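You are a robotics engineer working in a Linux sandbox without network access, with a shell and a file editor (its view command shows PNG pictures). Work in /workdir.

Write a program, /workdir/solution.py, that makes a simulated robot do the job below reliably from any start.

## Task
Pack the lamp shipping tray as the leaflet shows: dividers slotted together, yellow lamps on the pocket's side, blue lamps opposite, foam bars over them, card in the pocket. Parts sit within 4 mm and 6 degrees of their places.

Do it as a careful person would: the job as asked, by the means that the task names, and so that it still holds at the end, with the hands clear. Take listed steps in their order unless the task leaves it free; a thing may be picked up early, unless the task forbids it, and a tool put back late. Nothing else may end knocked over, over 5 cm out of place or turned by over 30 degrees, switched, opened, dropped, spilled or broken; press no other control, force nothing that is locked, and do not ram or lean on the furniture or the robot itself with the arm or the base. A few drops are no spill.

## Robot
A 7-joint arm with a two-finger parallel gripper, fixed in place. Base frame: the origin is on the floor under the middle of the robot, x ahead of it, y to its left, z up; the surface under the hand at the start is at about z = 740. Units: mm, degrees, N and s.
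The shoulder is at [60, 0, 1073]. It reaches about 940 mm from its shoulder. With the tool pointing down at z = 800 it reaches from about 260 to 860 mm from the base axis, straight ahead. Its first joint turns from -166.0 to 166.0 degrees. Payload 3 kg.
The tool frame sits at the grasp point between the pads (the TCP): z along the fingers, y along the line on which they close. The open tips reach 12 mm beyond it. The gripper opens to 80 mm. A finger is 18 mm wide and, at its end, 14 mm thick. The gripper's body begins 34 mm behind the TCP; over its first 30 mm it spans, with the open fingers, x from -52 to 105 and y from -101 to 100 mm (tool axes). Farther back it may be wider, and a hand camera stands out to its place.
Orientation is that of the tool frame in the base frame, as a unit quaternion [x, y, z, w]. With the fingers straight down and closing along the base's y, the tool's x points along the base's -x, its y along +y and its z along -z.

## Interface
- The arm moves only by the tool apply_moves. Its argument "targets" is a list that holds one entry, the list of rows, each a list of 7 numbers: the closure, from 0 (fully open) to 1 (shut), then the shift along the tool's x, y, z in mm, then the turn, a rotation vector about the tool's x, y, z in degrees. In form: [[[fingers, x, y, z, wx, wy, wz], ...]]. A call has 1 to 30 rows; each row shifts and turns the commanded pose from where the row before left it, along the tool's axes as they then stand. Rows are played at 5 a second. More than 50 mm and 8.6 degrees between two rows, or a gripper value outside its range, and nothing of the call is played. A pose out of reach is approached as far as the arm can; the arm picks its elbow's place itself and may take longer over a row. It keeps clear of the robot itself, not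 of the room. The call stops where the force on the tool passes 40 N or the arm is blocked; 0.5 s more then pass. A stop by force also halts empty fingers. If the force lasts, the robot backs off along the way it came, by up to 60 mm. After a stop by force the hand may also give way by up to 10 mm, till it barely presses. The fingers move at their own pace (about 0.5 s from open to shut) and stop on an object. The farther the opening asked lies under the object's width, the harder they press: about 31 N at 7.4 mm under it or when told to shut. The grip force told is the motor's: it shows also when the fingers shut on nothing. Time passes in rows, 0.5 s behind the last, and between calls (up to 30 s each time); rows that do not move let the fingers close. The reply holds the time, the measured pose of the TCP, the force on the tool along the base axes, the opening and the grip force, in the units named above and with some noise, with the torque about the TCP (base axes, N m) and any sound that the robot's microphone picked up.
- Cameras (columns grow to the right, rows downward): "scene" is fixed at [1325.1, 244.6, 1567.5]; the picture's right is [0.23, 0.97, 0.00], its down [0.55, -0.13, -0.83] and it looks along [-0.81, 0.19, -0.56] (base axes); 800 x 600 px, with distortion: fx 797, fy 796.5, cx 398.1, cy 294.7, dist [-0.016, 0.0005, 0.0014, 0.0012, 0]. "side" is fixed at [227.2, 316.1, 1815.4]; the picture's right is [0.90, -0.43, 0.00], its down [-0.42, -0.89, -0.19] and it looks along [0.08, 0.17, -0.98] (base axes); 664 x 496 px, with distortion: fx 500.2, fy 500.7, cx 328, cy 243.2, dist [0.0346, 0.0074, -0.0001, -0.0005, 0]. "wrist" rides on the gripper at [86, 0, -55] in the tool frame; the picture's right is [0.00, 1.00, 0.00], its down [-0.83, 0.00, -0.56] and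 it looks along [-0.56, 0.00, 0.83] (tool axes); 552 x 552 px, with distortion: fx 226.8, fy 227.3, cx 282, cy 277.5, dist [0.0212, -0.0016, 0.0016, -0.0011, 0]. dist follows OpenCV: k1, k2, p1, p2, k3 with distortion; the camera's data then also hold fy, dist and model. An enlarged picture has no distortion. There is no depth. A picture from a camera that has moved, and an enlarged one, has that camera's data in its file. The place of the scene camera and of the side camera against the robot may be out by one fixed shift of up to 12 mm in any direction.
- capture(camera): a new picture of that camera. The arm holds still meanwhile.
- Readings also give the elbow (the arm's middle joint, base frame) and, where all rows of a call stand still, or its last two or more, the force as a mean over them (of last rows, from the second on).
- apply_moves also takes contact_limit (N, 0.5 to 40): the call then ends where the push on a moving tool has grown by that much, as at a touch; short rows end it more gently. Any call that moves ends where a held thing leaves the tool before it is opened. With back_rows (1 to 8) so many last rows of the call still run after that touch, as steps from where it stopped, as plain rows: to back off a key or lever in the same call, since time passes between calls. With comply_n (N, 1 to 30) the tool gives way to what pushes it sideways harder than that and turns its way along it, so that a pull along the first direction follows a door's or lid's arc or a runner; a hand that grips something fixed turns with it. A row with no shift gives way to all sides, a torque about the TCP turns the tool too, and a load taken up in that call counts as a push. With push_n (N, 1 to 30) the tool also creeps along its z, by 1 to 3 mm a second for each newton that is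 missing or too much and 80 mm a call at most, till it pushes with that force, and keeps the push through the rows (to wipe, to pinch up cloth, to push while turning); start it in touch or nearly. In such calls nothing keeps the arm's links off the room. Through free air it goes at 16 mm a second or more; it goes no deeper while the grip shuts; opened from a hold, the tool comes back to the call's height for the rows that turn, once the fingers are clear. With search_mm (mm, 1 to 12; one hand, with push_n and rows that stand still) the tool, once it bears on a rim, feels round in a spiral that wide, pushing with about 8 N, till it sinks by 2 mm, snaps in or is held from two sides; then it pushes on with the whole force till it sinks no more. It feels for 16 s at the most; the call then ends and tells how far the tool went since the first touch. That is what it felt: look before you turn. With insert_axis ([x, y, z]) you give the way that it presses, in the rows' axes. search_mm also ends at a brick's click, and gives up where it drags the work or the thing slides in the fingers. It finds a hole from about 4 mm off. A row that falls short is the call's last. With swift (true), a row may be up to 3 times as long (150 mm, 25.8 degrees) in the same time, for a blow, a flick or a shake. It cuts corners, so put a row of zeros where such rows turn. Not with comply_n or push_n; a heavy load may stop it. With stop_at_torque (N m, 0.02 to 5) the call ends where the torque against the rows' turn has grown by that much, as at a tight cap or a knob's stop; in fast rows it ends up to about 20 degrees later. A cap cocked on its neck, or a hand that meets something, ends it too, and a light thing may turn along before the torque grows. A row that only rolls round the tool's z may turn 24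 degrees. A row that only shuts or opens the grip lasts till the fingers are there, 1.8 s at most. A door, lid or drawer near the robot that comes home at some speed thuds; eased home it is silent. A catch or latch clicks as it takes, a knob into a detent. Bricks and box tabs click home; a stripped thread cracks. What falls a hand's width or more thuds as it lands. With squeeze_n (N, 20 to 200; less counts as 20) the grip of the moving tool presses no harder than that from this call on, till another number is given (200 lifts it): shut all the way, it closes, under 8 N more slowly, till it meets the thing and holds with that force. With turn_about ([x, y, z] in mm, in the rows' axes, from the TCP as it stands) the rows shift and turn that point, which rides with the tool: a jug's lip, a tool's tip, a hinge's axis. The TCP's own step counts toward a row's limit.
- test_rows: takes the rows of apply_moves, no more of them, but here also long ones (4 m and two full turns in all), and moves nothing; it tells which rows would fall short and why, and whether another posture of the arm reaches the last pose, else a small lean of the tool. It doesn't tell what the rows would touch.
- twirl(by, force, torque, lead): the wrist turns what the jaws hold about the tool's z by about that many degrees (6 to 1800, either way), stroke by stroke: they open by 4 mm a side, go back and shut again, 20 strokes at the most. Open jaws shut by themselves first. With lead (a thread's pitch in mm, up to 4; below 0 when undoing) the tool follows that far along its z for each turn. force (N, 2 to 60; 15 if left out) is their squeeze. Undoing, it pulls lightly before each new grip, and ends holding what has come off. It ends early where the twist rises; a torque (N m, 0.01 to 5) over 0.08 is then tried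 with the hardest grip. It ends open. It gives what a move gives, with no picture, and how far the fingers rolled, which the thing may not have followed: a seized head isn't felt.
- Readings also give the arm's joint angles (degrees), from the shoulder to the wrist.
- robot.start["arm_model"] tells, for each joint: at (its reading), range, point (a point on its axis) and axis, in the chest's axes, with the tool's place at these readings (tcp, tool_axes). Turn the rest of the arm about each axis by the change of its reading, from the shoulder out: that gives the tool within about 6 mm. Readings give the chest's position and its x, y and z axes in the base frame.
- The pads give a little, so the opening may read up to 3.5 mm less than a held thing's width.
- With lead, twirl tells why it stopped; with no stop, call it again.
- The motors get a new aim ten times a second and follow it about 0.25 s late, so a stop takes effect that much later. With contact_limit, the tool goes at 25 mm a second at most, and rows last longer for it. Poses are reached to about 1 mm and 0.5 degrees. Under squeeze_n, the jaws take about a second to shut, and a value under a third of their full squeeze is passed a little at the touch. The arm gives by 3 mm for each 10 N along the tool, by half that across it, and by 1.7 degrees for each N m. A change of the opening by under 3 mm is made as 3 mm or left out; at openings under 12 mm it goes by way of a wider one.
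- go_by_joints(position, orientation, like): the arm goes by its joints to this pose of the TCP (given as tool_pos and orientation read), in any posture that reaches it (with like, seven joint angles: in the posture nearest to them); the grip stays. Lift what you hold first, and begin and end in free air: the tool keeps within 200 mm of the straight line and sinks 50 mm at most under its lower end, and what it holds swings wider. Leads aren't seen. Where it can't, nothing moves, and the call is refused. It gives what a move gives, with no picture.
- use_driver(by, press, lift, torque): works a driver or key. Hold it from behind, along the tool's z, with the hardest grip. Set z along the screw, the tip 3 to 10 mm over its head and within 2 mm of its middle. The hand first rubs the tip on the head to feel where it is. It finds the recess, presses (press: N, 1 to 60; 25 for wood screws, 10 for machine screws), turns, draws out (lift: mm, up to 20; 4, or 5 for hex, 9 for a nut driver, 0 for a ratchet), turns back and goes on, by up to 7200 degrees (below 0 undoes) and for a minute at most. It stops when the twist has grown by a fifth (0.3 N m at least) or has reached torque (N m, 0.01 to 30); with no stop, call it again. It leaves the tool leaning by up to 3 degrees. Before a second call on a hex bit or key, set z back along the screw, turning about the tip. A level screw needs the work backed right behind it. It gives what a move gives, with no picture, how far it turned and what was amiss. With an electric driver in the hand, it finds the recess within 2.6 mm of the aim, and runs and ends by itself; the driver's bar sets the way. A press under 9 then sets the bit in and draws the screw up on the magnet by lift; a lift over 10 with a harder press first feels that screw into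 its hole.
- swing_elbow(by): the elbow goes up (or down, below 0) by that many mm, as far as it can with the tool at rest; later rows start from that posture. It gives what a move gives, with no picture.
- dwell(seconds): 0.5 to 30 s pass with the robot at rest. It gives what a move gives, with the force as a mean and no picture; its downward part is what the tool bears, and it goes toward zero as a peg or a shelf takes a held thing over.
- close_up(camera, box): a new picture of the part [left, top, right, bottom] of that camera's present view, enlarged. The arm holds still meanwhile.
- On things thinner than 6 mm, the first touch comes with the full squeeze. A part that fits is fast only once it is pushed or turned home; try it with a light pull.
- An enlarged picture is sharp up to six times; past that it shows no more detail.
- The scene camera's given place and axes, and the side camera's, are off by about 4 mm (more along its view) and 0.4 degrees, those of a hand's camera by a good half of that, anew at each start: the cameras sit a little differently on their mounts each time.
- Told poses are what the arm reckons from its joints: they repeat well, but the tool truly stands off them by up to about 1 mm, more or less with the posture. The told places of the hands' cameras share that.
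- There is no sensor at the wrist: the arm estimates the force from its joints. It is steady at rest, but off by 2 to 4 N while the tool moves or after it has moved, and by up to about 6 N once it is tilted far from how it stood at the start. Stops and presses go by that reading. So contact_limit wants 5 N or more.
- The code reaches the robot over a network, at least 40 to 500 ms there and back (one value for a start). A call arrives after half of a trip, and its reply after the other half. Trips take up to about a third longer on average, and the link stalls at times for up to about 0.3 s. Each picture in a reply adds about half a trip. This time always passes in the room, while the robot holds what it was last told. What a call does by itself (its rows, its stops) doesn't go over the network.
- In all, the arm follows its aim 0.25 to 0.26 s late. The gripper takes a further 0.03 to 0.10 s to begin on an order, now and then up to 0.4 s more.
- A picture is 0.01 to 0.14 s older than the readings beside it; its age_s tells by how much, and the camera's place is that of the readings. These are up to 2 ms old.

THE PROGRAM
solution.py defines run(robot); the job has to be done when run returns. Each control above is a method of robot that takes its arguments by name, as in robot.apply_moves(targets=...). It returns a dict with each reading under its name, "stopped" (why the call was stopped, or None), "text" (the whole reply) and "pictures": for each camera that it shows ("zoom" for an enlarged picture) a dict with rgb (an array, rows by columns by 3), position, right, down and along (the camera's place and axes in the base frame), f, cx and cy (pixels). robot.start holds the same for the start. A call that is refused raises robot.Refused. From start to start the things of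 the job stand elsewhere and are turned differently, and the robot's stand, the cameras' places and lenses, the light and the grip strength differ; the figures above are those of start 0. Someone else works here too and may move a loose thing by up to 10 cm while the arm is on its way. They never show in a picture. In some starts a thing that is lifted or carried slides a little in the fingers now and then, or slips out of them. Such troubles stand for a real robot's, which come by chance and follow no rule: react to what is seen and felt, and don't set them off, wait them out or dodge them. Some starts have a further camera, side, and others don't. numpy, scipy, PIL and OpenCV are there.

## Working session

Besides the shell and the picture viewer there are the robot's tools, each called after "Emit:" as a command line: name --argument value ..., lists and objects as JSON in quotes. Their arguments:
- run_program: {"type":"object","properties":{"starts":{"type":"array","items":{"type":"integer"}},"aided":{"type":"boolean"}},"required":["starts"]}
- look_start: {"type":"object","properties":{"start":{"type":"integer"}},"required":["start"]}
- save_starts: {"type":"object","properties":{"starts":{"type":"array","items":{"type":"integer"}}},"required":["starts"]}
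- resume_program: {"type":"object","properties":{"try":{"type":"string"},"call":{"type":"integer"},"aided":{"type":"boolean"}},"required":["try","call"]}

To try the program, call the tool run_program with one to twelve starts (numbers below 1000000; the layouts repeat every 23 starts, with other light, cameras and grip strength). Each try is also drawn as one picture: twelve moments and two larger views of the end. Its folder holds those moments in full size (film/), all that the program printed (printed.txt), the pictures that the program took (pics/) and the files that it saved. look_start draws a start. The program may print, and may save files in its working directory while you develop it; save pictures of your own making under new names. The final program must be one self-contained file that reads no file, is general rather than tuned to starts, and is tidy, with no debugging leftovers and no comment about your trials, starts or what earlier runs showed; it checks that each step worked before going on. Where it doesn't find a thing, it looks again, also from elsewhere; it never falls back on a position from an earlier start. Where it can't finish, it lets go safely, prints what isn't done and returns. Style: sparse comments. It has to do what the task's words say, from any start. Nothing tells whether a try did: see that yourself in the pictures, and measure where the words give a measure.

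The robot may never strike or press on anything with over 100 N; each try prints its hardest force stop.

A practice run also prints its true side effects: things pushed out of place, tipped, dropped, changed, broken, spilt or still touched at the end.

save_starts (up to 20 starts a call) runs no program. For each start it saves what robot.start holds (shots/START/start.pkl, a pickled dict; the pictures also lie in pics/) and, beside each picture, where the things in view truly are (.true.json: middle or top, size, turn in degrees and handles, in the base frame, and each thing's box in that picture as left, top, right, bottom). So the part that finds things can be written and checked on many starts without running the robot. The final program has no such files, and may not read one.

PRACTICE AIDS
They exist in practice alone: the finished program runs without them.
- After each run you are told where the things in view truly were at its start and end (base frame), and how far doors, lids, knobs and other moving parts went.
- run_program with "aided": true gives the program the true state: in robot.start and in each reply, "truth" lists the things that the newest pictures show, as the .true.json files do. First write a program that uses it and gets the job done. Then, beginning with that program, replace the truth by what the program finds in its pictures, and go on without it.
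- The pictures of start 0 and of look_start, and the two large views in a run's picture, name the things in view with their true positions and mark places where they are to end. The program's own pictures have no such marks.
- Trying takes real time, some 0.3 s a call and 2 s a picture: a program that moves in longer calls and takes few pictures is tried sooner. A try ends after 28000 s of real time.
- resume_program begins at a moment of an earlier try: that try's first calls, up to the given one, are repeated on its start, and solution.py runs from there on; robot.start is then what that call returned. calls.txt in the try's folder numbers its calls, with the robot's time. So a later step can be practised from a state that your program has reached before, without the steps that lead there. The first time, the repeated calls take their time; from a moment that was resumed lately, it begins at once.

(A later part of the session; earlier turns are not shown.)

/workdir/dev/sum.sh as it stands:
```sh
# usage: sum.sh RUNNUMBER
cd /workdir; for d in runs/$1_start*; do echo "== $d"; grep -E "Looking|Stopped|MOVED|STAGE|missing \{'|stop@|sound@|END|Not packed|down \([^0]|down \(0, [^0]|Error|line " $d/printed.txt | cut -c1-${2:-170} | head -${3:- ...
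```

```bash
cd /workdir && cat src/a_base.py src/b_arm.py src/g_job.py
```

```text
"""Packs the lamp shipping tray in the leaflet's order. Units: mm, degrees, N."""
import collections
import copy
import functools
import itertools

import cv2
import numpy as np
from scipy.ndimage import binary_opening, gaussian_filter1d
from scipy.optimize import least_squares
from scipy.spatial import cKDTree
from scipy.spatial.transform import Rotation

X, Y, Z = np.eye(3)

# Length, thickness and height of each part as it sits in the tray.
SIZE = {'long divider': (227, 4, 50), 'short divider': (143, 4, 50),
        'blue lamp': (32, 32, 114), 'yellow lamp': (32, 32, 114),
        'foam bar': (212, 47, 18), 'card': (60, 2, 75)}
LAMPS = ('blue lamp', 'yellow lamp')
DIVIDERS = ('long divider', 'short divider')
PLATES = (*DIVIDERS, 'card')

# The tray's frame: origin on the bench under its middle, x along it, the pocket towards -y.
RIM = 70
TRAY_OUTER, TRAY_INNER = (118.5, 76.5), (107.8, 65.8)
RACK_HALF, STAND_HALF = (58, 118), (84.5, 70)
GROOVES = (-54, 0, 54)
CELLS = (-81, -27, 27, 81)
PLACES = {'long divider': [(0, 0, 59)],
          'short divider': [(x, 0, 59) for x in GROOVES],
          'blue lamp': [(x, 33, 63) for x in CELLS],
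          'yellow lamp': [(x, -33, 63) for x in CELLS],
          'foam bar': [(0, 33, 93), (0, -33, 93)],
          'card': [(-55, -78.4, 62.5)]}
# Heights over a part's place: from where it is felt down, below which it has entered, from where it may drop in.
ENTRY = {'long divider': 60, 'short divider': 60, 'blue lamp': 38, 'yellow lamp': 38, 'foam bar': 46, 'card': 52}
ENTERED = {'long divider': 31, 'short divider': 31, 'blue lamp': 12, 'yellow lamp': 12, 'foam bar': 36, 'card': 24}
DROP = {'foam bar': 20, 'card': 20}


class Trouble(Exception):
    """A step did not work; the job looks again and retries."""


class Blocked(Trouble):
    """Something unseen held up the hand, so the same grasp is not worth another try."""


# ---------------------------------------------------------------- geometry

def pose(p=(0, 0, 0), R=np.eye(3)):
    T = np.eye(4)
    T[:3, :3], T[:3, 3] = R, p
    return T


def shift(x=0., y=0., z=0.):
    return pose((x, y, z))


def turn(axis, degrees=1.):
    return pose(R=Rotation.from_rotvec(np.multiply(axis, degrees), degrees=True).as_matrix())


def inv(T):
    return pose(-T[:3, :3].T @ T[:3, 3], T[:3, :3].T)


def put(T, points):
    return np.asarray(points, float) @ T[:3, :3].T + T[:3, 3]


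def unit(v):
    return v / np.maximum(np.linalg.norm(v, axis=-1, keepdims=True), 1e-9)


def dot(u, v):
    return np.sum(u * v, axis=-1)


def wrap(degrees):
    return (degrees + 180) % 360 - 180


def raised(T, dz):
    return shift(z=dz) @ T


def moved(T, by):
    return shift(*by) @ T


def distance(A, B):
    return float(np.linalg.norm(A[:3, 3] - B[:3, 3]))


def angle(u, v):
    return float(np.degrees(np.arccos(np.clip(u @ v, -1, 1))))


def swung(T, u, v):
    """T turned about its own origin by the least turn that takes u to v."""
    return pose(T[:3, 3], turn(unit(np.cross(u, v)), angle(u, v))[:3, :3] @ T[:3, :3])


def heading(v):
    return float(np.degrees(np.arctan2(v[1], v[0])))


def rotvec(R):
    return Rotation.from_matrix(R).as_rotvec(degrees=True)


def turn_between(A, B):
    return float(np.degrees(np.arccos(np.clip((np.sum(A[:3, :3] * B[:3, :3]) - 1) / 2, -1, 1))))


def lattice(*axes):
    return np.array(list(itertools.product(*axes)), float)


def span(a, b, step):
    return np.linspace(a, b, max(2, int(np.ceil(abs(b - a) / step)) + 1))


def corners(size):
    return lattice(*[(-s / 2, s / 2) for s in size])


FINGERS_DOWN = turn(X, 180)


def fingers_down(azimuth, lean=0.):
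    """The tool with its x towards the azimuth, then leant about the closing line."""
    return turn(Z, azimuth) @ FINGERS_DOWN @ turn(Y, lean)


# ---------------------------------------------------------------- the arm

SHOULDER = np.array([60., 0., 1073.])
UPPER_ARM, FOREARM, WRIST_OFFSET, WRIST_TO_TCP = 326.6, 392.8, 88., 207.
FOREARM_BEND = np.radians(12.13)
REACH = 715.
ROLLS = np.radians(np.arange(-200., 111., 2.))


def posture(T):
    """The elbow-up posture for a tool pose, or None if it is out of reach."""
    x, y, z, p = T[:3].T
    out = np.sin(ROLLS)[:, None] * y - np.cos(ROLLS)[:, None] * x
    wrist = p - WRIST_TO_TCP * z - WRIST_OFFSET * out
    d = wrist - SHOULDER
    stretch = np.linalg.norm(d, axis=1)
    s = np.minimum(stretch, UPPER_ARM + FOREARM)
    pitch = np.arccos(d[:, 2] / stretch) + FOREARM_BEND + np.arccos(
        np.clip((s * s + FOREARM ** 2 - UPPER_ARM ** 2) / (2 * s * FOREARM), -1, 1))
    ahead = unit(d * [1, 1, 0])
    forearm = np.sin(pitch)[:, None] * ahead + np.cos(pitch)[:, None] * Z
    hinge = np.cross(out, z)
    skew = abs(dot(hinge, forearm))
    side = np.cross(Z, ahead)
    twist = np.degrees(np.arctan2(dot(np.cross(side, hinge), forearm), dot(hinge, side)))
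    bend = np.degrees(np.arctan2(np.cross(hinge, forearm) @ z, forearm @ z))
    bent = (skew < .03) & (abs(twist) < 140) & (bend > 5) & (bend < 170)
    straight = (skew < .14) & (abs(twist) < 40) & (abs(bend) < 24)  # a small swing of the elbow does the rest
    able = (bent | straight) & (stretch > 250) & (stretch < REACH) & (d[:, 0] > -400)
    if not able.any():
        return None
    k = np.argmin(np.where(able, abs(twist) + 200 * skew, np.inf))
    return dict(twist=twist[k], bend=bend[k], roll=np.degrees(ROLLS[k]), stretch=stretch[k],
                wrist=wrist[k], forearm=forearm[k])


def lean_and_azimuth(T):
    z = T[:3, 2]
    lean = unit(np.cross(-Z, z)) * angle(-Z, z)
    return lean, heading((turn(-lean) @ T)[:3, 0])


def blend(A, B, step=45., swing=8., ease=False):
    """Poses from A to B in a straight line, turning the way that the last joint allows."""
    (lean_a, az_a), (lean_b, az_b) = lean_and_azimuth(A), lean_and_azimuth(B)
    sweep = wrap(az_b - az_a)
    if abs(sweep) > 15:
        rest_a, rest_b = (heading(T[:3, 3] - SHOULDER) + 225 for T in (A, B))
        sweep = wrap(az_b - rest_b) - wrap(az_a - rest_a) + wrap(rest_b - rest_a)
    n = int(max(1, np.ceil(distance(A, B) / step),
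                np.ceil(np.hypot(sweep, np.linalg.norm(lean_b - lean_a)) / swing)))
    weights = np.r_[.25, .6, np.ones(n - 1), .6, .25] if ease and n > 1 else np.ones(n)
    return [shift(*(A[:3, 3] + t * (B[:3, 3] - A[:3, 3])))
            @ turn(lean_a + t * (lean_b - lean_a)) @ fingers_down(az_a + t * sweep)
            for t in np.cumsum(weights) / weights.sum()]


class Arm:
    def __init__(self, robot):
        self.robot = robot
        self.closure = 0.
        self.read(robot.start)

    def read(self, reply):
        self.T = pose(reply['tool_pos'], Rotation.from_quat(reply['orientation']).as_matrix())
        self.width, self.squeeze = reply['grip_width'], reply['grip_force']
        self.joints = reply['joint angles']
        self.force = np.array(reply['wrist_force'])
        return reply['stopped']

    def command(self, control, **arguments):
        """Runs one of the robot's controls; returns why it was stopped or refused, or None."""
        try:
            return self.read(control(**arguments))
        except self.robot.Refused as refusal:
            return str(refusal)

    def follow(self, poses, **options):
        """Goes through the poses; returns why it stopped early, or None."""
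        steps = [inv(A) @ B for A, B in zip([self.T] + poses, poses)]
        rows = [[self.closure, *S[:3, 3].tolist(), *rotvec(S[:3, :3]).tolist()] for S in steps]
        for k in range(0, len(rows), 30):
            stopped = self.command(self.robot.apply_moves, targets=[rows[k:k + 30]], **options)
            goal = poses[k:k + 30][-1]
            if stopped or distance(self.T, goal) > 15 or turn_between(self.T, goal) > 6:
                return stopped or 'the arm fell short'
        return None

    def move(self, goal, step=45., **options):
        return self.follow(blend(self.T, goal, step), **options)

    def feel(self, goal, limit=8., step=4.):
        """A slow move that ends at a touch; tells whether it touched."""
        return self.move(goal, step, contact_limit=limit) is not None

    def settle(self, goal, within=.4):
        for _ in range(3):
            if distance(self.T, goal) < within and turn_between(self.T, goal) < .7 * within:
                break
            if self.move(goal):
                break

    def grip(self, width):
        self.closure = float(np.clip(1 - width / 80, 0, 1))
        if 'force' in (self.follow([self.T] * 2) or ''):  # such a stop halts the fingers too
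            self.follow([self.T] * 2)

    def lift_elbow(self):
        if abs(self.joints[2]) > 30 and abs(self.joints[1]) > 12:
            self.command(self.robot.swing_elbow, by=200)

    @property
    def wound(self):
        return abs(self.joints[2]) > 80 or abs(self.joints[4]) > 110

    def unwind(self, T):
        """Goes to a pose in free air, in the arm's plain posture."""
        plain = [heading(T[:3, 3] - SHOULDER), 0, 0, 120, 0, 60, -45]
        self.command(self.robot.go_by_joints, position=T[:3, 3].tolist(), like=plain,
                     orientation=Rotation.from_matrix(T[:3, :3]).as_quat().tolist())


# ---------------------------------------------------------------- the job

LOOKOUTS = ((-110, 60), (-330, 60), (-330, -170), (-110, -170), (110, -170), (330, -170), (230, 10))
FURTHER_LOOKOUTS = ((460, 60), (460, -170), (250, -90), (80, 120), (0, -70), (-160, -20), (-290, -100),
                    (-260, 130), (-520, 60), (-520, -170))
BENCH_TOP = 740.
TRIES_PER_PART = 16
TRAY_VIEWS = ((0, 25), (330, -20), (270, 0), (225, -20), (180, 25))
NUDGES = ((0, 0), (-2.5, 0), (2.5, 0), (-5, 0), (0, 2), (0, -2), (5, 0))


def surroundings(kind, T, margin):
    return put(T, corners(np.add(SIZE[kind], 2 * margin)))


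def way_out(grasp):
    """The direction in which the open hand leaves a part: as steeply up as the fingers allow."""
    closing = grasp[:3, 1]
    return unit(Z - closing[2] * closing) if abs(closing[2]) < .8 else -grasp[:3, 2]


class Job:
    def __init__(self, robot):
        self.robot, self.arm = robot, Arm(robot)
        self.camera = HandCamera(self.arm)
        self.bench = None
        self.lookouts, self.aside, self.first_views = {}, 0, []
        self.held = None

    # ------------------------------------------------------------ getting about

    def travel(self, goal, load=None):
        poses = Room(self.bench).route(self.arm.T, goal, max(self.arm.width, 80 * (1 - self.arm.closure)), load)
        if poses is None:
            raise Trouble('no free way')
        stopped = self.arm.follow(poses)
        if stopped:
            raise Trouble(stopped)
        self.arm.lift_elbow()

    def unwind(self):
        """Turning the hand on its side can leave the arm wound up against its joints' limits."""
        arm = self.arm
        if arm.wound:
            dbg('UNWIND', np.round(arm.joints))  #D
            arm.move(raised(arm.T, self.bench.top + 380 - arm.T[2, 3]))
            arm.unwind(self.lookout(-60, -170, 450))

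    def lookout(self, x, y, height):
        B, room = self.bench.T, Room(self.bench)
        eye = put(B, (x + self.aside, y, height))
        for back in range(0, 400, 20):
            T = self.camera.tool_pose(eye - back * unit((eye - SHOULDER) * [1, 1, 0]), heading(B[:3, 0]) + 270, 10)
            if posture(T) and room.clearance(T, 0) > 15:
                break
        return T

    def overview(self, spots=LOOKOUTS, height=380):
        """Pictures of the whole bench from above."""
        self.arm.closure = 1.
        if spots not in self.lookouts:
            self.lookouts[spots] = [self.lookout(x, y, height) for x, y in spots]
        views = []
        for T in self.lookouts[spots]:
            self.travel(T)
            self.arm.settle(T)
            tag('wide' if spots is LOOKOUTS else 'further')  #D
            views.append(self.camera.take())
        return views

    # ------------------------------------------------------------ looking

    def sight_tray(self):
        """The tray as a fixed camera sees it; the arm moves aside if it hides the tray."""
        pictures = self.robot.start['pictures']
        for swing in (-40, 80, -40, None):
            for name in ('scene', 'side'):
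                found = name in pictures and find_tray(View(pictures[name], Camera()), BENCH_TOP)
                if found and found.edges > .5 and found.colour > .4:
                    return found.T
            if swing is not None:
                self.arm.move(shift(*SHOULDER) @ turn(Z, swing) @ shift(*-SHOULDER) @ self.arm.T)
                pictures = {name: self.robot.capture(camera=name)['pictures'][name] for name in pictures}
        raise Trouble('no tray in sight')

    def leaflets(self, views):
        """The sheets that lean behind the tray and behind the neighbouring places."""
        turns, sheets = np.array([turn(Z, a) for a in range(-24, 25, 4)]), []
        for x in (0, -700, 700):
            points = lattice(span(x - 250, x + 250, 12), span(110, 280, 12), [0])
            found = find_fixture('leaflet', views, self.bench.T, points, turns, 12)
            dbg('leaflet', rel(self.bench.T, found.T).round(), 'e%.2f c%.2f' % (found.edges, found.colour))  #D
            if found.edges > .3 and found.colour > .35:
                sheets.append(put(found.T @ LEAFLET_LEAN, box_points((-212, 0, -2), (212, 299, 2), 8)))
            elif x == 0:
                raise Trouble('no leaflet in sight')
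        return sheets

    def holder(self, kind, views):
        points = area_points(8)
        beside_tray = points[(abs(points[:, :2]) > (150, 110)).any(axis=1)]
        found = find_fixture(kind, views, self.bench.T, beside_tray, yaws(90), 8)
        dbg(kind, rel(self.bench.T, found.T).round(), 'e%.2f c%.2f' % (found.edges, found.colour))  #D
        if found.edges < .25:
            raise Trouble(f'no {kind} in sight')
        return found.T

    def measure_tray(self, wide):
        """Looks at the tray from all sides, which also tells how the hand camera sits."""
        B, views = self.bench.T, []
        for azimuth, lean in TRAY_VIEWS:
            azimuth += heading(B[:3, 0])
            sight = (fingers_down(azimuth, lean) @ turn(Y, -20))[:3, 2]
            T = self.camera.tool_pose(put(B, (0, 0, RIM)) - 230 * sight, azimuth, lean)
            if np.isfinite(Room(self.bench).price(T, 0)):
                self.travel(T)
                tag('cal')  #D
                views.append(self.camera.take(put(B, corners((250, 175, 0)) + (0, 0, RIM))))
        T, misfit = calibrate(wide + views, B)
        dbg('calibrated', len(views), rel(true_T(), T), self.camera.mount, misfit)  #D
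        if len(views) < 3 or misfit > 1.2:
            raise Trouble('the tray could not be measured')
        return T, max((T, T @ turn(Z, 180)), key=lambda F: judge('pocket', views, F, .7).score)

    def explore(self):
        if self.bench:
            self.lookouts, self.aside = {}, RANDOM.uniform(-60, 60)
< truncated lines 388-418 >
...el, then any that have tumbled."""
        bench, rest = self.bench, self.unexplained(kind, views)
        poses = resting_guesses(kind, rest, bench)
        fits = candidates(kind, views, bench, best_guesses(kind, rest, poses, self.missing(kind) + 4, 25))
        self.enlist(kind, fits, .45)
        if kind == 'short divider' and earlier and self.missing(kind):
            views = list(map(View.since, views, earlier))
        for _ in range(self.missing(kind)):
            rest = self.unexplained(kind, views)
            rest = list(map(View.since, rest, earlier)) or rest
            if kind in LAMPS:
                poses = tumbled_lamps(kind, rest, bench.T)
            else:
                poses = tumbled_boards(kind, straight_edges(rest, bench.T))
                poses = np.concatenate([poses, resting_guesses(kind, rest, bench)])
            poses = poses[(poses @ np.c_[.9 * corners(SIZE[kind]), np.ones(8)].T)[:, 2].min(axis=1) > bench.top - 10]
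            fits += candidates(kind, views, bench, best_guesses(kind, rest, poses, 10))
            self.enlist(kind, fits, .45)
            if not self.missing(kind):
                break
        self.enlist(kind, fits, .38)

    def take_stock(self, views):
        """Finds every part that is not in its place yet."""
        bench = self.bench
        loose = [thing for kind in PLACES for thing in bench.loose(kind)]
        bench.things = [thing for thing in bench.things if thing not in loose]
        for kind in filter(self.missing, PLACES):
            self.find(kind, views, self.first_views)
        bench.clutter = map_clutter(views, bench)
        if any(map(self.missing, PLACES)):
            report(self)  #D
            further = self.overview(FURTHER_LOOKOUTS, 320)
            for kind in filter(self.missing, PLACES):
                self.find(kind, further)
            bench.clutter = map_clutter(views, bench)
        report(self)  #D

    def nearby(self, kind, view, T, but=None):
        """Fits of such a part where the view shows one resting near T."""
        poses = resting_guesses(kind, [view], self.bench)
        poses = poses[np.linalg.norm(poses[:, :3, 3] - T[:3, 3], axis=1) < 120]
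        return [f for f, _ in candidates(kind, [view], self.bench, best_guesses(kind, [view], poses, 3, 25))
                if f.edges > .4 and not claimed(kind, f.T, self.bench, but)]

    def look_again(self, thing, view):
        """Corrects a part's pose from a new view; tells whether it is still about where it was."""
        kind, bench = thing.kind, self.bench
        stays = refine(kind, [view] + thing.views[:2], thing.T, bench)
        here = judge(kind, [view], stays.T, .4 if thing.tilt < 6 else .8)
        dbg('   look', 'e%.2f c%.2f' % (here.edges, here.colour), 'shift', rel(thing.T, stays.T)[:3], err(kind, stays.T))  #D
        if kind == 'foam bar' or here.edges < .4:
            for f in self.nearby(kind, view, thing.T, thing):
                if f.score > here.score + .04 and apart(kind, f.T, stays.T) > 5:
                    dbg('   MOVED by', rel(thing.T, f.T), err(kind, f.T))  #D
                    thing.T, thing.views = f.T, [view]
                    return False
        if here.edges < .3:
            raise Trouble(f'the {kind} is not where it was')
        close = apart(kind, stays.T, thing.T) < 8
        thing.T = stays.T
        thing.views.insert(0, view)
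        return close

    # ------------------------------------------------------------ handling

    def choose(self, kind):
        bench, near, best = self.bench, self.arm.T, Plan()
        things = list(filter(bench.over_tray, bench.loose(kind))) or bench.loose(kind)
        if not things:
            raise Trouble(f'no {kind} in sight')
        for thing in things:
            best = plan_packing(Room(bench, thing), thing, near, under=best.cost) or best
        if best.cost > 110:
            for thing in things:
                plan = plan_regrasp(bench, thing, near)
                if plan.cost + 40 < best.cost:
                    best = plan
        for planner, thing in itertools.product((plan_clearing, plan_slide), things):
            best = best or planner(bench, thing, near)
        if not best:
            bench.failed_grasps.clear()
            raise Trouble(f'no {kind} within reach')
        return best

    def approach(self, plan):
        """Brings the open hand close to the part; tells whether the part is still there."""
        arm, thing, hold = self.arm, plan.thing, plan.hold
        grasp = plan.source @ hold.G
        out = way_out(grasp)
        near = next(d for d in range(8, 200, 3) if gap(thing.points(), moved(grasp, d * out), hand_boxes(0)[5:7]) > 8)
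        arm.closure = 1 - hold.approach / 80
        self.travel(moved(grasp, (near + 50) * out))
        for step in range(2):
            tag(('pre ', 'low ')[step] + thing.kind)  #D
            if not self.look_again(thing, self.camera.take(surroundings(thing.kind, thing.T, 12) if step else None)):
                if step:
                    arm.move(moved(arm.T, 50 * out))
                return False
            plan.source = nearest_twin(thing.kind, thing.T, plan.source)
            goal = moved(plan.source @ hold.G, near * out)
            if not step:
                self.reach(goal, out, 3)
            arm.settle(goal)
        return True

    def reach(self, goal, out, within, step=4.):
        """Feels its way towards a part and backs out if it is held up; tells whether it touched."""
        arm = self.arm
        touched = arm.feel(goal, 8, step)
        if distance(arm.T, goal) > within:
            dbg('   held up', rel(goal, arm.T), rel(self.bench.T, arm.T), arm.force, SPY.last['moment'])  #D
            arm.move(moved(arm.T, 50 * out))
            raise Blocked('something is in the way of the hand')
        return touched

    def holding(self, hold):
        least = hold.shut - 3 if hold.shut else max(.7, hold.width - 4)
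        return least < self.arm.width < hold.width + 2.5 and self.arm.squeeze > 5

    def pick(self, plan):
        """Takes the part off the bench; gives the tool's pose in the part's frame."""
        arm, thing, hold = self.arm, plan.thing, plan.hold
        grasp = plan.source @ hold.G
        out = way_out(grasp)
        if not Room(self.bench, thing).carries(plan):
            arm.move(moved(arm.T, 40 * out))
            raise Trouble(f'no free way for the {thing.kind}')
        touched = self.reach(grasp, out, max(3, hold.short), 1.2 if hold.short else 3)
        if touched and not hold.short:
            arm.move(moved(arm.T, out))
        arm.grip(hold.shut)
        off = put(inv(grasp), arm.T[:3, 3])
        dbg('   gripped', arm.width, arm.squeeze, 'off', off, 'touched' * touched, np.round(arm.joints))  #D
        if not self.holding(hold):
            arm.grip(hold.approach)
            arm.move(moved(arm.T, 60 * out))
            raise Trouble(f'the fingers missed the {thing.kind}')
        self.bench.things.remove(thing)
        self.held = plan
        plan.G = hold.G @ shift(off[0], 0, off[2])
        arm.feel(raised(arm.T, 10), 15)
        return plan.G

    def check_hold(self, plan, G):
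        """Measures how the part sits in the fingers now."""
        kind, tool = plan.thing.kind, self.arm.T
        if not self.holding(plan.hold):
            raise Trouble(f'the {kind} slipped out')
        if kind not in LAMPS:
            dbg('   in hand', err(kind, tool @ inv(G)))  #D
            return G
        T = tool @ inv(G)
        tag('hand ' + kind)  #D
        view = self.camera.take(surroundings(kind, T, 10))
        before, now = judge(kind, [view], T), fit(kind, [view], T, (2, 0, 4, 0, 4, 0), tool)
        dbg('   in hand e%.2f -> %.2f' % (before.edges, now.edges), rel(T, now.T), 'was', err(kind, T), 'now', err(kind, now.T))  #D
        if now.edges > max(.4, before.edges + .04) and angle(now.T[:3, 2], T[:3, 2]) > 4:
            return inv(now.T) @ tool
        return G

    def lower(self, plan, G):
        """Feels the held part down into its place or onto the bench."""
        arm, kind = self.arm, plan.thing.kind
        seat = raised(plan.target, -DROP.get(kind, 0)) if plan.final else plan.target
        room = Room(self.bench)
        end = next((d for d in range(-3, 20, 2)
                    if room.clearance(raised(seat, d + plan.hold.short) @ G, plan.hold.release) > 1.5), 20)
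        if not plan.final:
            arm.settle(raised(seat, 45) @ G)
            arm.feel(raised(seat, max(end, -1.5)) @ G, 7, 1.6)
            return seat
        for x, y in NUDGES:
            aim = seat @ shift(np.copysign(1, G[0, 3]) * x, y)
            if kind == 'card':
                aside = -3.4 * self.bench.tray[:3, 1]
                arm.settle(moved(raised(aim, ENTRY[kind]), aside) @ G)
                arm.feel(moved(raised(aim, 45), aside) @ G)
                arm.feel(raised(aim, 43) @ G)
            else:
                arm.settle(raised(aim, ENTRY[kind]) @ G)
            arm.feel(raised(aim, end) @ G, 8, 3)
            height = (arm.T @ inv(G))[2, 3] - seat[2, 3]
            dbg('   down', (x, y), 'aim', end, 'height %.1f' % height, arm.force, arm.width)  #D
            if not self.holding(plan.hold):
                raise Trouble(f'the {kind} slipped out')
            if height < max(ENTERED[kind], end + 2):
                return seat
            arm.move(raised(aim, ENTRY[kind]) @ G)
        raise Trouble(f'the {kind} does not go in')

    def let_go(self, plan):
        arm = self.arm
        arm.grip(plan.hold.release)
        self.held = None
        out = way_out(arm.T)
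        arm.feel(moved(arm.T, 22 * out), 10)
        arm.move(moved(arm.T, 55 * out))

    def press_home(self, grasp):
        """Presses on a divider that was let go too high, as when it had sagged in the fingers."""
        arm, touch = self.arm, raised(grasp, 15)
        arm.grip(0)
        arm.feel(raised(touch, -3), 12, 2)
        height = arm.T[2, 3] - touch[2, 3]
        dbg('   pressed, left %.1f' % height, arm.force)  #D
        arm.move(raised(touch, 70))
        if height > 6:
            raise Trouble('the divider is not down')

    def confirm(self, plan, T):
        """Looks whether the part lies as it should."""
        kind, bench = plan.thing.kind, self.bench
        tag('post ' + kind)  #D
        view = self.camera.take(surroundings(kind, T, 60 if plan.hold.slides else 25))
        fits = [refine(kind, [view], T @ shift(x), bench) for x in ((0, -54, 54) if kind == 'foam bar' else (0,))]
        found = max(fits + (self.nearby(kind, view, T) if plan.hold.slides else []), key=lambda f: f.score)
        if plan.final and distance(found.T, T) < 40:
            seated = fit(kind, [view], T, on_bench(1, .7), slacks=(1, .3), doubt=.01)
            dbg('   seated e%.2f c%.2f' % (seated.edges, seated.colour), rel(T, seated.T))  #D
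            if kind in PLATES or seated.edges > found.edges - (.15 if kind in LAMPS else .08):
                found = seated
        dbg('   rests e%.2f c%.2f' % (found.edges, found.colour), rel(T, found.T), err(kind, found.T), 'true', err(kind, T))  #D
        if found.edges < .25:
            raise Trouble(f'the {kind} is not where it was put')
        bench.things.append(Thing(kind, found.T, [] if plan.final else [view]))

    def slide(self, plan):
        """Presses the fingertips on the part and draws it over the bench."""
        arm, G = self.arm, plan.hold.G
        start = plan.source @ G
        arm.feel(raised(start, -3), 6, 2)
        rise = arm.T[2, 3] - start[2, 3]
        stuck = rise > 6 or arm.follow(blend(arm.T, raised(plan.target @ G, rise), 4, 3), push_n=8)
        dbg('   slid', stuck, 'rise %.1f' % rise, arm.force, rel(self.bench.T, arm.T))  #D
        arm.move(raised(arm.T, 70))
        if stuck:
            raise Trouble(f'the {plan.thing.kind} does not slide')
        self.bench.things.remove(plan.thing)

    def advance(self, kind):
        """Moves one part of this kind into the tray, or to where it can be taken better."""
        plan = self.choose(kind)
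        kind = plan.thing.kind
        dbg(kind, 'packs' if plan.final else 'STAGE' + ' SLIDE' * plan.hold.slides, 'cost %.0f' % plan.cost, 'G', plan.hold.G[:3, 3], rotvec((plan.hold.G @ FINGERS_DOWN)[:3, :3]).round(), 'from', rel(self.bench.T, plan.source).round(), 'to', rel(self.bench.T, plan.target).round(), calls())  #D
        try:
            if not self.approach(plan):
                return
            if plan.hold.slides:
                self.slide(plan)
                return self.confirm(plan, plan.target)
            G = self.pick(plan)
        except Trouble as trouble:
            self.bench.failed_grasps += [plan.source @ plan.hold.G] * (2 if isinstance(trouble, Blocked) else 1)
            raise
        self.travel(plan.above @ G, (kind, G))
        seat = self.lower(plan, self.check_hold(plan, G))
        high = distance(self.arm.T, seat @ G) > 5
        self.let_go(plan)
        if high and plan.final and kind in DIVIDERS:
            self.press_home(seat @ G)
        self.confirm(plan, seat)

    def free_hand(self):
        """Puts back whatever is still held, or else sets it down where it is."""
        plan = self.held
        if plan and self.holding(plan.hold):
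            plan.target, plan.final = plan.source, False
            try:
                self.travel(plan.above @ plan.G, (plan.thing.kind, plan.G))
                self.lower(plan, plan.G)
            except Trouble:
                self.arm.feel(raised(self.arm.T, self.bench.top + 15 - self.arm.T[2, 3]))
            self.let_go(plan)
        self.held = None
        self.arm.feel(raised(self.arm.T, 25), 12)

    def undone(self):
        """The kind of each part that is still to be packed, in the leaflet's order."""
        return [kind for kind in PLACES for _ in (self.bench.vacant(kind) if self.bench else PLACES[kind])]

    def run(self):
        tries, upset = collections.Counter(), False
        while (undone := self.undone()) and tries[len(undone)] < TRIES_PER_PART:
            tries[len(undone)] += 1
            try:
                if self.bench:
                    self.unwind()
                if not self.first_views:
                    self.explore()
                elif upset:
                    self.take_stock(self.overview())
                upset = False
                if undone := self.undone():
                    self.advance(undone[0])
            except (Trouble, self.robot.Refused) as trouble:
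                print('Looking again:', trouble)
                dbg(calls())  #D
                upset = True
                self.free_hand()
        self.arm.move(raised(self.arm.T, 100))


def run(robot):
    robot = spy(robot)  #D
    job = Job(robot)
    job.run()
    undone = ', '.join(f'{n} x {kind}' for kind, n in collections.Counter(job.undone()).items())
    print(f'Not packed: {undone}' if undone else 'The tray is packed.')
    finish(job)  #D
```

Emit:
run_program --starts '[122,123,124,125]'

```text
start 122: the program ran to its end; ended at 783 s after 439 calls; force stops 0; side effects: none; picture: runs/044_start122/film.png
truly, at the start (base frame, mm): long divider middle [792.0, 274.0, 765.0], turned 48.0 degrees; short divider middle [673.0, 345.0, 771.0], turned 45.0 degrees; short divider middle [697.0, 322.0, 771.0], turned 45.0 degrees; short divider middle [720.0, 298.0, 771.0], turned 45.0 degrees; green batch card middle [650.0, 368.0, 783.0], turned 45.0 degrees; yellow stick lamp middle [346.0, 521.0, 797.0], turned 134.0 degrees; yellow stick lamp middle [302.0, 757.0, 797.0], turned -67.0 degrees; yellow stick lamp middle [295.0, 470.0, 797.0], turned 156.0 degrees; yellow stick lamp middle [463.0, 769.0, 797.0], turned 1.0 degrees; pink foam bar middle [454.0, 317.0, 749.0], turned 137.0 degrees; blue stick lamp middle [268.0, 619.0, 805.0], turned -45.0 degrees; blue stick lamp middle [206.0, 547.0, 797.0], turned 153.0 degrees; blue stick lamp middle [180.0, 634.0, 797.0], turned 119.0 degrees; blue stick lamp middle [519.0, 736.0, 797.0], turned 108.0 degrees; pink foam bar middle [487.0, 411.0, 749.0], turned 131.0 degrees; remote middle [716.0, 112.0, 748.0], turned -48.0 degrees
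truly, at the end (base frame, mm): long divider middle [559.0, 530.0, 799.0], turned 135.0 degrees; short divider middle [520.0, 568.0, 799.0], turned 45.0 degrees; short divider middle [559.0, 530.0, 799.0], turned 45.0 degrees; short divider middle [597.0, 493.0, 799.0], turned 45.0 degrees; green batch card middle [465.0, 513.0, 802.0], turned 135.0 degrees; yellow stick lamp middle [517.0, 526.0, 803.0], turned 134.0 degrees; yellow stick lamp middle [594.0, 449.0, 803.0], turned -81.0 degrees; yellow stick lamp middle [478.0, 563.0, 803.0], turned 156.0 degrees; yellow stick lamp middle [554.0, 488.0, 803.0], turned 46.0 degrees; pink foam bar middle [583.0, 553.0, 833.0], turned 135.0 degrees; blue stick lamp middle [601.0, 535.0, 803.0], turned -45.0 degrees; blue stick lamp middle [640.0, 497.0, 803.0], turned 109.0 degrees; blue stick lamp middle [525.0, 610.0, 803.0], turned 119.0 degrees; blue stick lamp middle [563.0, 572.0, 803.0], turned 153.0 degrees; pink foam bar middle [535.0, 506.0, 833.0], turned 135.0 degrees; lamp shipping tray middle [556.0, 528.0, 775.0], turned -45.0 degrees

start 123: the program ran to its end; ended at 682 s after 403 calls; force stops 0; side effects: none; picture: runs/044_start123/film.png
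truly, at the start (base frame, mm): long divider middle [774.0, 122.0, 765.0], turned 39.0 degrees; short divider middle [709.0, 239.0, 771.0], turned 45.0 degrees; short divider middle [732.0, 216.0, 771.0], turned 45.0 degrees; short divider middle [755.0, 192.0, 771.0], turned 45.0 degrees; green batch card middle [685.0, 262.0, 783.0], turned 45.0 degrees; yellow stick lamp middle [284.0, 564.0, 797.0], turned -60.0 degrees; yellow stick lamp middle [590.0, 611.0, 797.0], turned -108.0 degrees; yellow stick lamp middle [541.0, 296.0, 797.0], turned 141.0 degrees; yellow stick lamp middle [517.0, 658.0, 772.0], turned 125.0 degrees; pink foam bar middle [379.0, 324.0, 749.0], turned -56.0 degrees; blue stick lamp middle [359.0, 675.0, 797.0], turned -68.0 degrees; blue stick lamp middle [422.0, 403.0, 797.0], turned -143.0 degrees; blue stick lamp middle [175.0, 558.0, 797.0], turned -84.0 degrees; blue stick lamp middle [459.0, 783.0, 797.0], turned -116.0 degrees; pink foam bar middle [587.0, 137.0, 749.0], turned -46.0 degrees; lamp shipping tray middle [591.0, 422.0, 775.0], turned -45.0 degrees
truly, at the end (base frame, mm): long divider middle [595.0, 423.0, 799.0], turned 135.0 degrees; short divider middle [632.0, 385.0, 799.0], turned 45.0 degrees; short divider middle [595.0, 423.0, 799.0], turned 45.0 degrees; short divider middle [557.0, 462.0, 799.0], turned 45.0 degrees; green batch card middle [500.0, 407.0, 802.0], turned 135.0 degrees; yellow stick lamp middle [552.0, 419.0, 803.0], turned -60.0 degrees; yellow stick lamp middle [628.0, 342.0, 803.0], turned -48.0 degrees; yellow stick lamp middle [514.0, 458.0, 803.0], turned 141.0 degrees; yellow stick lamp middle [590.0, 381.0, 803.0], turned -12.0 degrees; pink foam bar middle [571.0, 400.0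, 833.0], turned -45.0 degrees; blue stick lamp middle [675.0, 389.0, 803.0], turned -113.0 degrees; blue stick lamp middle [561.0, 505.0, 803.0], turned -143.0 degrees; blue stick lamp middle [636.0, 427.0, 803.0], turned -84.0 degrees; blue stick lamp middle [599.0, 466.0, 803.0], turned -11.0 degrees; pink foam bar middle [618.0, 448.0, 833.0], turned -45.0 degrees; lamp shipping tray middle [592.0, 421.0, 775.0], turned -45.0 degrees

start 124: the program ran to its end; ended at 791 s after 478 calls; force stops 0; side effects: none; picture: runs/044_start124/film.png
truly, at the start (base frame, mm): long divider middle [740.0, 146.0, 765.0], turned 46.0 degrees; short divider middle [673.0, 274.0, 771.0], turned 45.0 degrees; short divider middle [697.0, 251.0, 771.0], turned 45.0 degrees; short divider middle [720.0, 228.0, 771.0], turned 45.0 degrees; green batch card middle [650.0, 298.0, 783.0], turned 45.0 degrees; yellow stick lamp middle [564.0, 613.0, 797.0], turned 126.0 degrees; yellow stick lamp middle [534.0, 668.0, 797.0], turned -81.0 degrees; yellow stick lamp middle [388.0, 748.0, 797.0], turned 2.0 degrees; yellow stick lamp middle [480.0, 718.0, 797.0], turned 72.0 degrees; pink foam bar middle [398.0, 317.0, 749.0], turned -41.0 degrees; blue stick lamp middle [201.0, 603.0, 797.0], turned 44.0 degrees; blue stick lamp middle [219.0, 485.0, 797.0], turned 110.0 degrees; blue stick lamp middle [299.0, 451.0, 797.0], turned -158.0 degrees; blue stick lamp middle [275.0, 656.0, 797.0], turned 179.0 degrees; pink foam bar middle [468.0, 355.0, 749.0], turned -45.0 degrees; remote middle [716.0, 41.0, 748.0], turned -48.0 degrees
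truly, at the end (base frame, mm): long divider middle [559.0, 459.0, 799.0], turned 135.0 degrees; short divider middle [598.0, 421.0, 799.0], turned 45.0 degrees; short divider middle [559.0, 460.0, 799.0], turned 45.0 degrees; short divider middle [521.0, 498.0, 799.0], turned 45.0 degrees; green batch card middle [465.0, 442.0, 802.0], turned 135.0 degrees; yellow stick lamp middle [479.0, 493.0, 803.0], turned 126.0 degrees; yellow stick lamp middle [555.0, 417.0, 803.0], turned -35.0 degrees; yellow stick lamp middle [593.0, 379.0, 803.0], turned 49.0 degrees; yellow stick lamp middle [516.0, 456.0, 803.0], turned 27.0 degrees; pink foam bar middle [583.0, 483.0, 833.0], turned -46.0 degrees; blue stick lamp middle [525.0, 540.0, 803.0], turned 43.0 degrees; blue stick lamp middle [640.0, 425.0, 803.0], turned 140.0 degrees; blue stick lamp middle [563.0, 502.0, 803.0], turned -143.0 degrees; blue stick lamp middle [601.0, 464.0, 803.0], turned -180.0 degrees; pink foam bar middle [535.0, 437.0, 833.0], turned -45.0 degrees; lamp shipping tray middle [556.0, 457.0, 775.0], turned -45.0 degrees

start 125: the program ran to its end; ended at 665 s after 413 calls; force stops 0; side effects: none; picture: runs/044_start125/film.png
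truly, at the start (base frame, mm): long divider middle [740.0, 221.0, 765.0], turned 49.0 degrees; short divider middle [638.0, 310.0, 771.0], turned 45.0 degrees; short divider middle [661.0, 286.0, 771.0], turned 45.0 degrees; short divider middle [684.0, 263.0, 771.0], turned 45.0 degrees; green batch card middle [614.0, 333.0, 783.0], turned 45.0 degrees; yellow stick lamp middle [394.0, 787.0, 797.0], turned 14.0 degrees; yellow stick lamp middle [186.0, 551.0, 797.0], turned -154.0 degrees; yellow stick lamp middle [367.0, 624.0, 805.0], turned -45.0 degrees; yellow stick lamp middle [592.0, 624.0, 797.0], turned -97.0 degrees; pink foam bar middle [379.0, 316.0, 749.0], turned -45.0 degrees; blue stick lamp middle [235.0, 438.0, 797.0], turned 173.0 degrees; blue stick lamp middle [212.0, 701.0, 797.0], turned -1.0 degrees; blue stick lamp middle [138.0, 616.0, 797.0], turned -4.0 degrees; blue stick lamp middle [509.0, 670.0, 797.0], turned -114.0 degrees; pink foam bar middle [442.0, 369.0, 749.0], turned 136.0 degrees; lamp shipping tray middle [521.0, 492.0, 775.0], turned -45.0 degrees
truly, at the end (base frame, mm): long divider middle [524.0, 495.0, 799.0], turned 135.0 degrees; short divider middle [486.0, 533.0, 799.0], turned 45.0 degrees; short divider middle [524.0, 495.0, 799.0], turned 45.0 degrees; short divider middle [562.0, 457.0, 799.0], turned 45.0 degrees; green batch card middle [430.0, 479.0, 802.0], turned 135.0 degrees; yellow stick lamp middle [558.0, 414.0, 803.0], turned 45.0 degrees; yellow stick lamp middle [444.0, 529.0, 803.0], turned -155.0 degrees; yellow stick lamp middle [482.0, 491.0, 803.0], turned -45.0 degrees; yellow stick lamp middle [519.0, 453.0, 803.0], turned -128.0 degrees; pink foam bar middle [546.0, 520.0, 833.0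], turned -45.0 degrees; blue stick lamp middle [605.0, 462.0, 803.0], turned 113.0 degrees; blue stick lamp middle [567.0, 500.0, 803.0], turned -1.0 degrees; blue stick lamp middle [490.0, 576.0, 803.0], turned -4.0 degrees; blue stick lamp middle [529.0, 538.0, 803.0], turned 141.0 degrees; pink foam bar middle [501.0, 472.0, 833.0], turned -45.0 degrees; lamp shipping tray middle [522.0, 493.0, 775.0], turned -45.0 degrees
```

```bash
cd /workdir && sh dev/sum.sh 044 200 40
```

```text
== runs/044_start122
   stop@75: stopped in row 4: the held thing left the tool; the commanded pose is  [ 1.5  2.8 -0.2]
Looking again: stopped in row 4: the held thing left the tool; the commanded pose is now the measured one
foam bar STAGE cost 34 G [0. 7. 6.] [-0. -0. 90.] from [  34. -135.    9.  176.    0.] to [  20. -199.    9.  180.    0.] [call 370 p68 t663 real 396 cpu 106 438MB]
END [call 439 p77 t783 real 452 cpu 111 438MB]
== runs/044_start123
   stop@118: stopped in row 6: the held thing left the tool; the commanded pose is  [-1.6  0.8 -1.7]
Looking again: stopped in row 6: the held thing left the tool; the commanded pose is now the measured one
END [call 403 p74 t682 real 452 cpu 129 457MB]
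== runs/044_start124
   down (-2.5, 0) aim -3 height 34.1 [-1.6  1.7  2.8] 29.4
   down (2.5, 0) aim -3 height 14.2 [-1.8  1.3  0.8] 29.4
   down (-5, 0) aim -3 height 35.8 [-0.7 -2.2  2.5] 29.4
   down (0, 2) aim -3 height 14.3 [-1.3 -1.7  2.3] 29.4
   down (0, -2) aim -3 height 14.4 [0.5 0.4 3.2] 29.4
   down (5, 0) aim -3 height 14.3 [-1.6  1.9  3.2] 29.4
Looking again: the yellow lamp does not go in
foam bar STAGE cost 38 G [0. 0. 6.] [-0. -0. 90.] from [  10. -138.    9.  180.    0.] to [  20. -200.    9.  180.    0.] [call 418 p69 t685 real 437 cpu 115 431MB]
END [call 478 p78 t791 real 489 cpu 120 431MB]
== runs/044_start125
   down (-2.5, 0) aim -3 height 18.1 [ 0.2 -1.7  1.9] 30.4
   down (2.5, 0) aim -3 height 18.8 [-2.4  1.4  3.8] 30.4
   down (-5, 0) aim -3 height 21.2 [-0.4 -0.6  4. ] 30.4
   down (0, 2) aim -3 height 0.1 [-2.1 -0.6  6.7] 30.4
foam bar STAGE cost 65 G [0. 0. 6.] [-0. -0. 90.] from [  31. -147.    9. -179.    0.] to [-360.  -90.    9.  -90.    0.] [call 344 p59 t557 real 366 cpu 92 353MB]
END [call 413 p68 t665 real 421 cpu 97 353MB]
```

Emit:
run_program --starts '[126,129,130,132]'

```text
start 126: the program ran to its end; ended at 725 s after 420 calls; force stops 0; side effects: none; picture: runs/045_start126/film.png
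truly, at the start (base frame, mm): long divider middle [744.0, -322.0, 765.0], turned 8.0 degrees; short divider middle [720.0, -182.0, 771.0], turned 0.0 degrees; short divider middle [720.0, -215.0, 771.0], turned 0.0 degrees; short divider middle [720.0, -248.0, 771.0], turned 0.0 degrees; green batch card middle [720.0, -149.0, 783.0], turned 0.0 degrees; yellow stick lamp middle [586.0, 174.0, 797.0], turned 145.0 degrees; yellow stick lamp middle [650.0, 178.0, 797.0], turned 27.0 degrees; yellow stick lamp middle [895.0, 178.0, 797.0], turned 124.0 degrees; yellow stick lamp middle [702.0, 394.0, 797.0], turned -62.0 degrees; pink foam bar middle [557.0, 24.0, 749.0], turned -99.0 degrees; blue stick lamp middle [554.0, 345.0, 797.0], turned -13.0 degrees; blue stick lamp middle [626.0, 382.0, 797.0], turned 117.0 degrees; blue stick lamp middle [870.0, 362.0, 797.0], turned -176.0 degrees; blue stick lamp middle [792.0, 361.0, 797.0], turned -90.0 degrees; pink foam bar middle [639.0, 30.0, 749.0], turned -90.0 degrees; remote middle [585.0, -377.0, 748.0], turned -93.0 degrees
truly, at the end (base frame, mm): long divider middle [770.0, 29.0, 799.0], turned 90.0 degrees; short divider middle [770.0, -25.0, 799.0], turned 0.0 degrees; short divider middle [770.0, 29.0, 799.0], turned 0.0 degrees; short divider middle [770.0, 83.0, 799.0], turned 0.0 degrees; green batch card middle [690.0, 85.0, 802.0], turned 90.0 degrees; yellow stick lamp middle [737.0, 56.0, 803.0], turned 146.0 degrees; yellow stick lamp middle [738.0, -51.0, 803.0], turned 27.0 degrees; yellow stick lamp middle [737.0, 2.0, 803.0], turned -176.0 degrees; yellow stick lamp middle [737.0, 110.0, 803.0], turned -62.0 degrees; pink foam bar middle [804.0, 29.0, 833.0], turned -90.0 degrees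; blue stick lamp middle [803.0, 110.0, 803.0], turned -13.0 degrees; blue stick lamp middle [803.0, 2.0, 803.0], turned 118.0 degrees; blue stick lamp middle [803.0, 57.0, 803.0], turned -117.0 degrees; blue stick lamp middle [804.0, -52.0, 803.0], turned 14.0 degrees; pink foam bar middle [736.0, 28.0, 833.0], turned -90.0 degrees; lamp shipping tray middle [767.0, 29.0, 775.0], turned -90.0 degrees

start 129: the program ran to its end; ended at 637 s after 387 calls; force stops 0; side effects: none; picture: runs/045_start129/film.png
truly, at the start (base frame, mm): long divider middle [662.0, -316.0, 765.0], turned -5.0 degrees; short divider middle [670.0, -182.0, 771.0], turned 0.0 degrees; short divider middle [670.0, -215.0, 771.0], turned 0.0 degrees; short divider middle [670.0, -248.0, 771.0], turned 0.0 degrees; green batch card middle [670.0, -149.0, 783.0], turned 0.0 degrees; yellow stick lamp middle [493.0, 240.0, 797.0], turned -175.0 degrees; yellow stick lamp middle [496.0, 84.0, 797.0], turned -172.0 degrees; yellow stick lamp middle [507.0, 327.0, 797.0], turned 8.0 degrees; yellow stick lamp middle [845.0, 194.0, 797.0], turned 178.0 degrees; pink foam bar middle [493.0, -85.0, 749.0], turned -91.0 degrees; blue stick lamp middle [552.0, 408.0, 797.0], turned 2.0 degrees; blue stick lamp middle [619.0, 387.0, 797.0], turned 23.0 degrees; blue stick lamp middle [724.0, 384.0, 797.0], turned 49.0 degrees; blue stick lamp middle [763.0, 298.0, 805.0], turned -90.0 degrees; pink foam bar middle [568.0, 13.0, 749.0], turned -87.0 degrees; lamp shipping tray middle [716.0, 30.0, 775.0], turned -90.0 degrees
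truly, at the end (base frame, mm): long divider middle [720.0, 30.0, 799.0], turned 90.0 degrees; short divider middle [720.0, 84.0, 799.0], turned 0.0 degrees; short divider middle [720.0, 30.0, 799.0], turned 0.0 degrees; short divider middle [720.0, -25.0, 799.0], turned 0.0 degrees; green batch card middle [641.0, 86.0, 802.0], turned 91.0 degrees; yellow stick lamp middle [687.0, 3.0, 803.0], turned -176.0 degrees; yellow stick lamp middle [686.0, 57.0, 803.0], turned -67.0 degrees; yellow stick lamp middle [686.0, 111.0, 803.0], turned 8.0 degrees; yellow stick lamp middle [687.0, -52.0, 803.0], turned -107.0 degrees; pink foam bar middle [752.0, 30.0, 833.0], turned -90.0 degrees; blue stick lamp middle [752.0, 111.0, 803.0], turned 2.0 degrees; blue stick lamp middle [753.0, 3.0, 803.0], turned 23.0 degrees; blue stick lamp middle [752.0, 57.0, 803.0], turned 34.0 degrees; blue stick lamp middle [753.0, -51.0, 803.0], turned -135.0 degrees; pink foam bar middle [687.0, 29.0, 833.0], turned -90.0 degrees; lamp shipping tray middle [716.0, 30.0, 775.0], turned -90.0 degrees

start 130: the program ran to its end; ended at 645 s after 391 calls; force stops 0; side effects: none; picture: runs/045_start130/film.png
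truly, at the start (base frame, mm): long divider middle [690.0, 159.0, 765.0], turned 40.0 degrees; short divider middle [567.0, 239.0, 771.0], turned 45.0 degrees; short divider middle [590.0, 216.0, 771.0], turned 45.0 degrees; short divider middle [614.0, 192.0, 771.0], turned 45.0 degrees; green batch card middle [544.0, 262.0, 783.0], turned 45.0 degrees; yellow stick lamp middle [388.0, 667.0, 797.0], turned 67.0 degrees; yellow stick lamp middle [97.0, 475.0, 797.0], turned -6.0 degrees; yellow stick lamp middle [112.0, 577.0, 797.0], turned 55.0 degrees; yellow stick lamp middle [139.0, 642.0, 797.0], turned -154.0 degrees; pink foam bar middle [216.0, 329.0, 749.0], turned 127.0 degrees; blue stick lamp middle [213.0, 667.0, 797.0], turned -170.0 degrees; blue stick lamp middle [206.0, 556.0, 805.0], turned -45.0 degrees; blue stick lamp middle [400.0, 788.0, 797.0], turned -82.0 degrees; blue stick lamp middle [293.0, 644.0, 805.0], turned -45.0 degrees; pink foam bar middle [333.0, 325.0, 749.0], turned -45.0 degrees; yellow lead middle [73.0, 660.0, 743.0]
truly, at the end (base frame, mm): long divider middle [453.0, 424.0, 799.0], turned 135.0 degrees; short divider middle [414.0, 462.0, 799.0], turned 45.0 degrees; short divider middle [491.0, 386.0, 799.0], turned 45.0 degrees; short divider middle [453.0, 424.0, 799.0], turned 45.0 degrees; green batch card middle [359.0, 408.0, 802.0], turned 135.0 degrees; yellow stick lamp middle [486.0, 344.0, 803.0], turned 65.0 degrees; yellow stick lamp middle [449.0, 382.0, 803.0], turned -11.0 degrees; yellow stick lamp middle [373.0, 458.0, 803.0], turned 55.0 degrees; yellow stick lamp middle [411.0, 421.0, 803.0], turned -169.0 degrees; pink foam bar middle [476.0, 448.0, 833.0], turned 135.0 degrees; blue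 stick lamp middle [534.0, 390.0, 803.0], turned -125.0 degrees; blue stick lamp middle [419.0, 505.0, 803.0], turned -45.0 degrees; blue stick lamp middle [457.0, 467.0, 803.0], turned 23.0 degrees; blue stick lamp middle [495.0, 429.0, 803.0], turned -45.0 degrees; pink foam bar middle [430.0, 401.0, 833.0], turned -45.0 degrees; lamp shipping tray middle [450.0, 422.0, 775.0], turned -45.0 degrees

start 132: the program ran to its end; ended at 676 s after 391 calls; force stops 0; side effects: none; picture: runs/045_start132/film.png
truly, at the start (base frame, mm): long divider middle [726.0, -316.0, 765.0], turned 12.0 degrees; short divider middle [670.0, -182.0, 771.0], turned 0.0 degrees; short divider middle [670.0, -215.0, 771.0], turned 0.0 degrees; short divider middle [670.0, -248.0, 771.0], turned 0.0 degrees; green batch card middle [670.0, -149.0, 783.0], turned 0.0 degrees; yellow stick lamp middle [480.0, 247.0, 797.0], turned -99.0 degrees; yellow stick lamp middle [507.0, 333.0, 797.0], turned -65.0 degrees; yellow stick lamp middle [874.0, 273.0, 797.0], turned 45.0 degrees; yellow stick lamp middle [864.0, 103.0, 797.0], turned 177.0 degrees; pink foam bar middle [508.0, 23.0, 749.0], turned -93.0 degrees; blue stick lamp middle [571.0, 400.0, 797.0], turned 149.0 degrees; blue stick lamp middle [645.0, 375.0, 797.0], turned 23.0 degrees; blue stick lamp middle [701.0, 298.0, 805.0], turned -90.0 degrees; blue stick lamp middle [831.0, 194.0, 797.0], turned -18.0 degrees; pink foam bar middle [587.0, 6.0, 749.0], turned -93.0 degrees; lamp shipping tray middle [716.0, 30.0, 775.0], turned -90.0 degrees
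truly, at the end (base frame, mm): long divider middle [720.0, 30.0, 799.0], turned 90.0 degrees; short divider middle [719.0, -23.0, 799.0], turned 0.0 degrees; short divider middle [719.0, 30.0, 799.0], turned 0.0 degrees; short divider middle [720.0, 84.0, 799.0], turned 0.0 degrees; green batch card middle [639.0, 84.0, 802.0], turned 90.0 degrees; yellow stick lamp middle [687.0, 56.0, 803.0], turned -99.0 degrees; yellow stick lamp middle [687.0, 112.0, 803.0], turned -66.0 degrees; yellow stick lamp middle [687.0, 3.0, 803.0], turned 75.0 degrees; yellow stick lamp middle [687.0, -51.0, 803.0], turned 177.0 degrees; pink foam bar middle [753.0, 31.0, 833.0], turned -90.0 degrees; blue stick lamp middle [752.0, 3.0, 803.0], turned 149.0 degrees; blue stick lamp middle [752.0, -51.0, 803.0], turned 68.0 degrees; blue stick lamp middle [753.0, 111.0, 803.0], turned -90.0 degrees; blue stick lamp middle [752.0, 57.0, 803.0], turned 87.0 degrees; pink foam bar middle [687.0, 30.0, 833.0], turned -90.0 degrees; lamp shipping tray middle [716.0, 30.0, 775.0], turned -90.0 degrees
```

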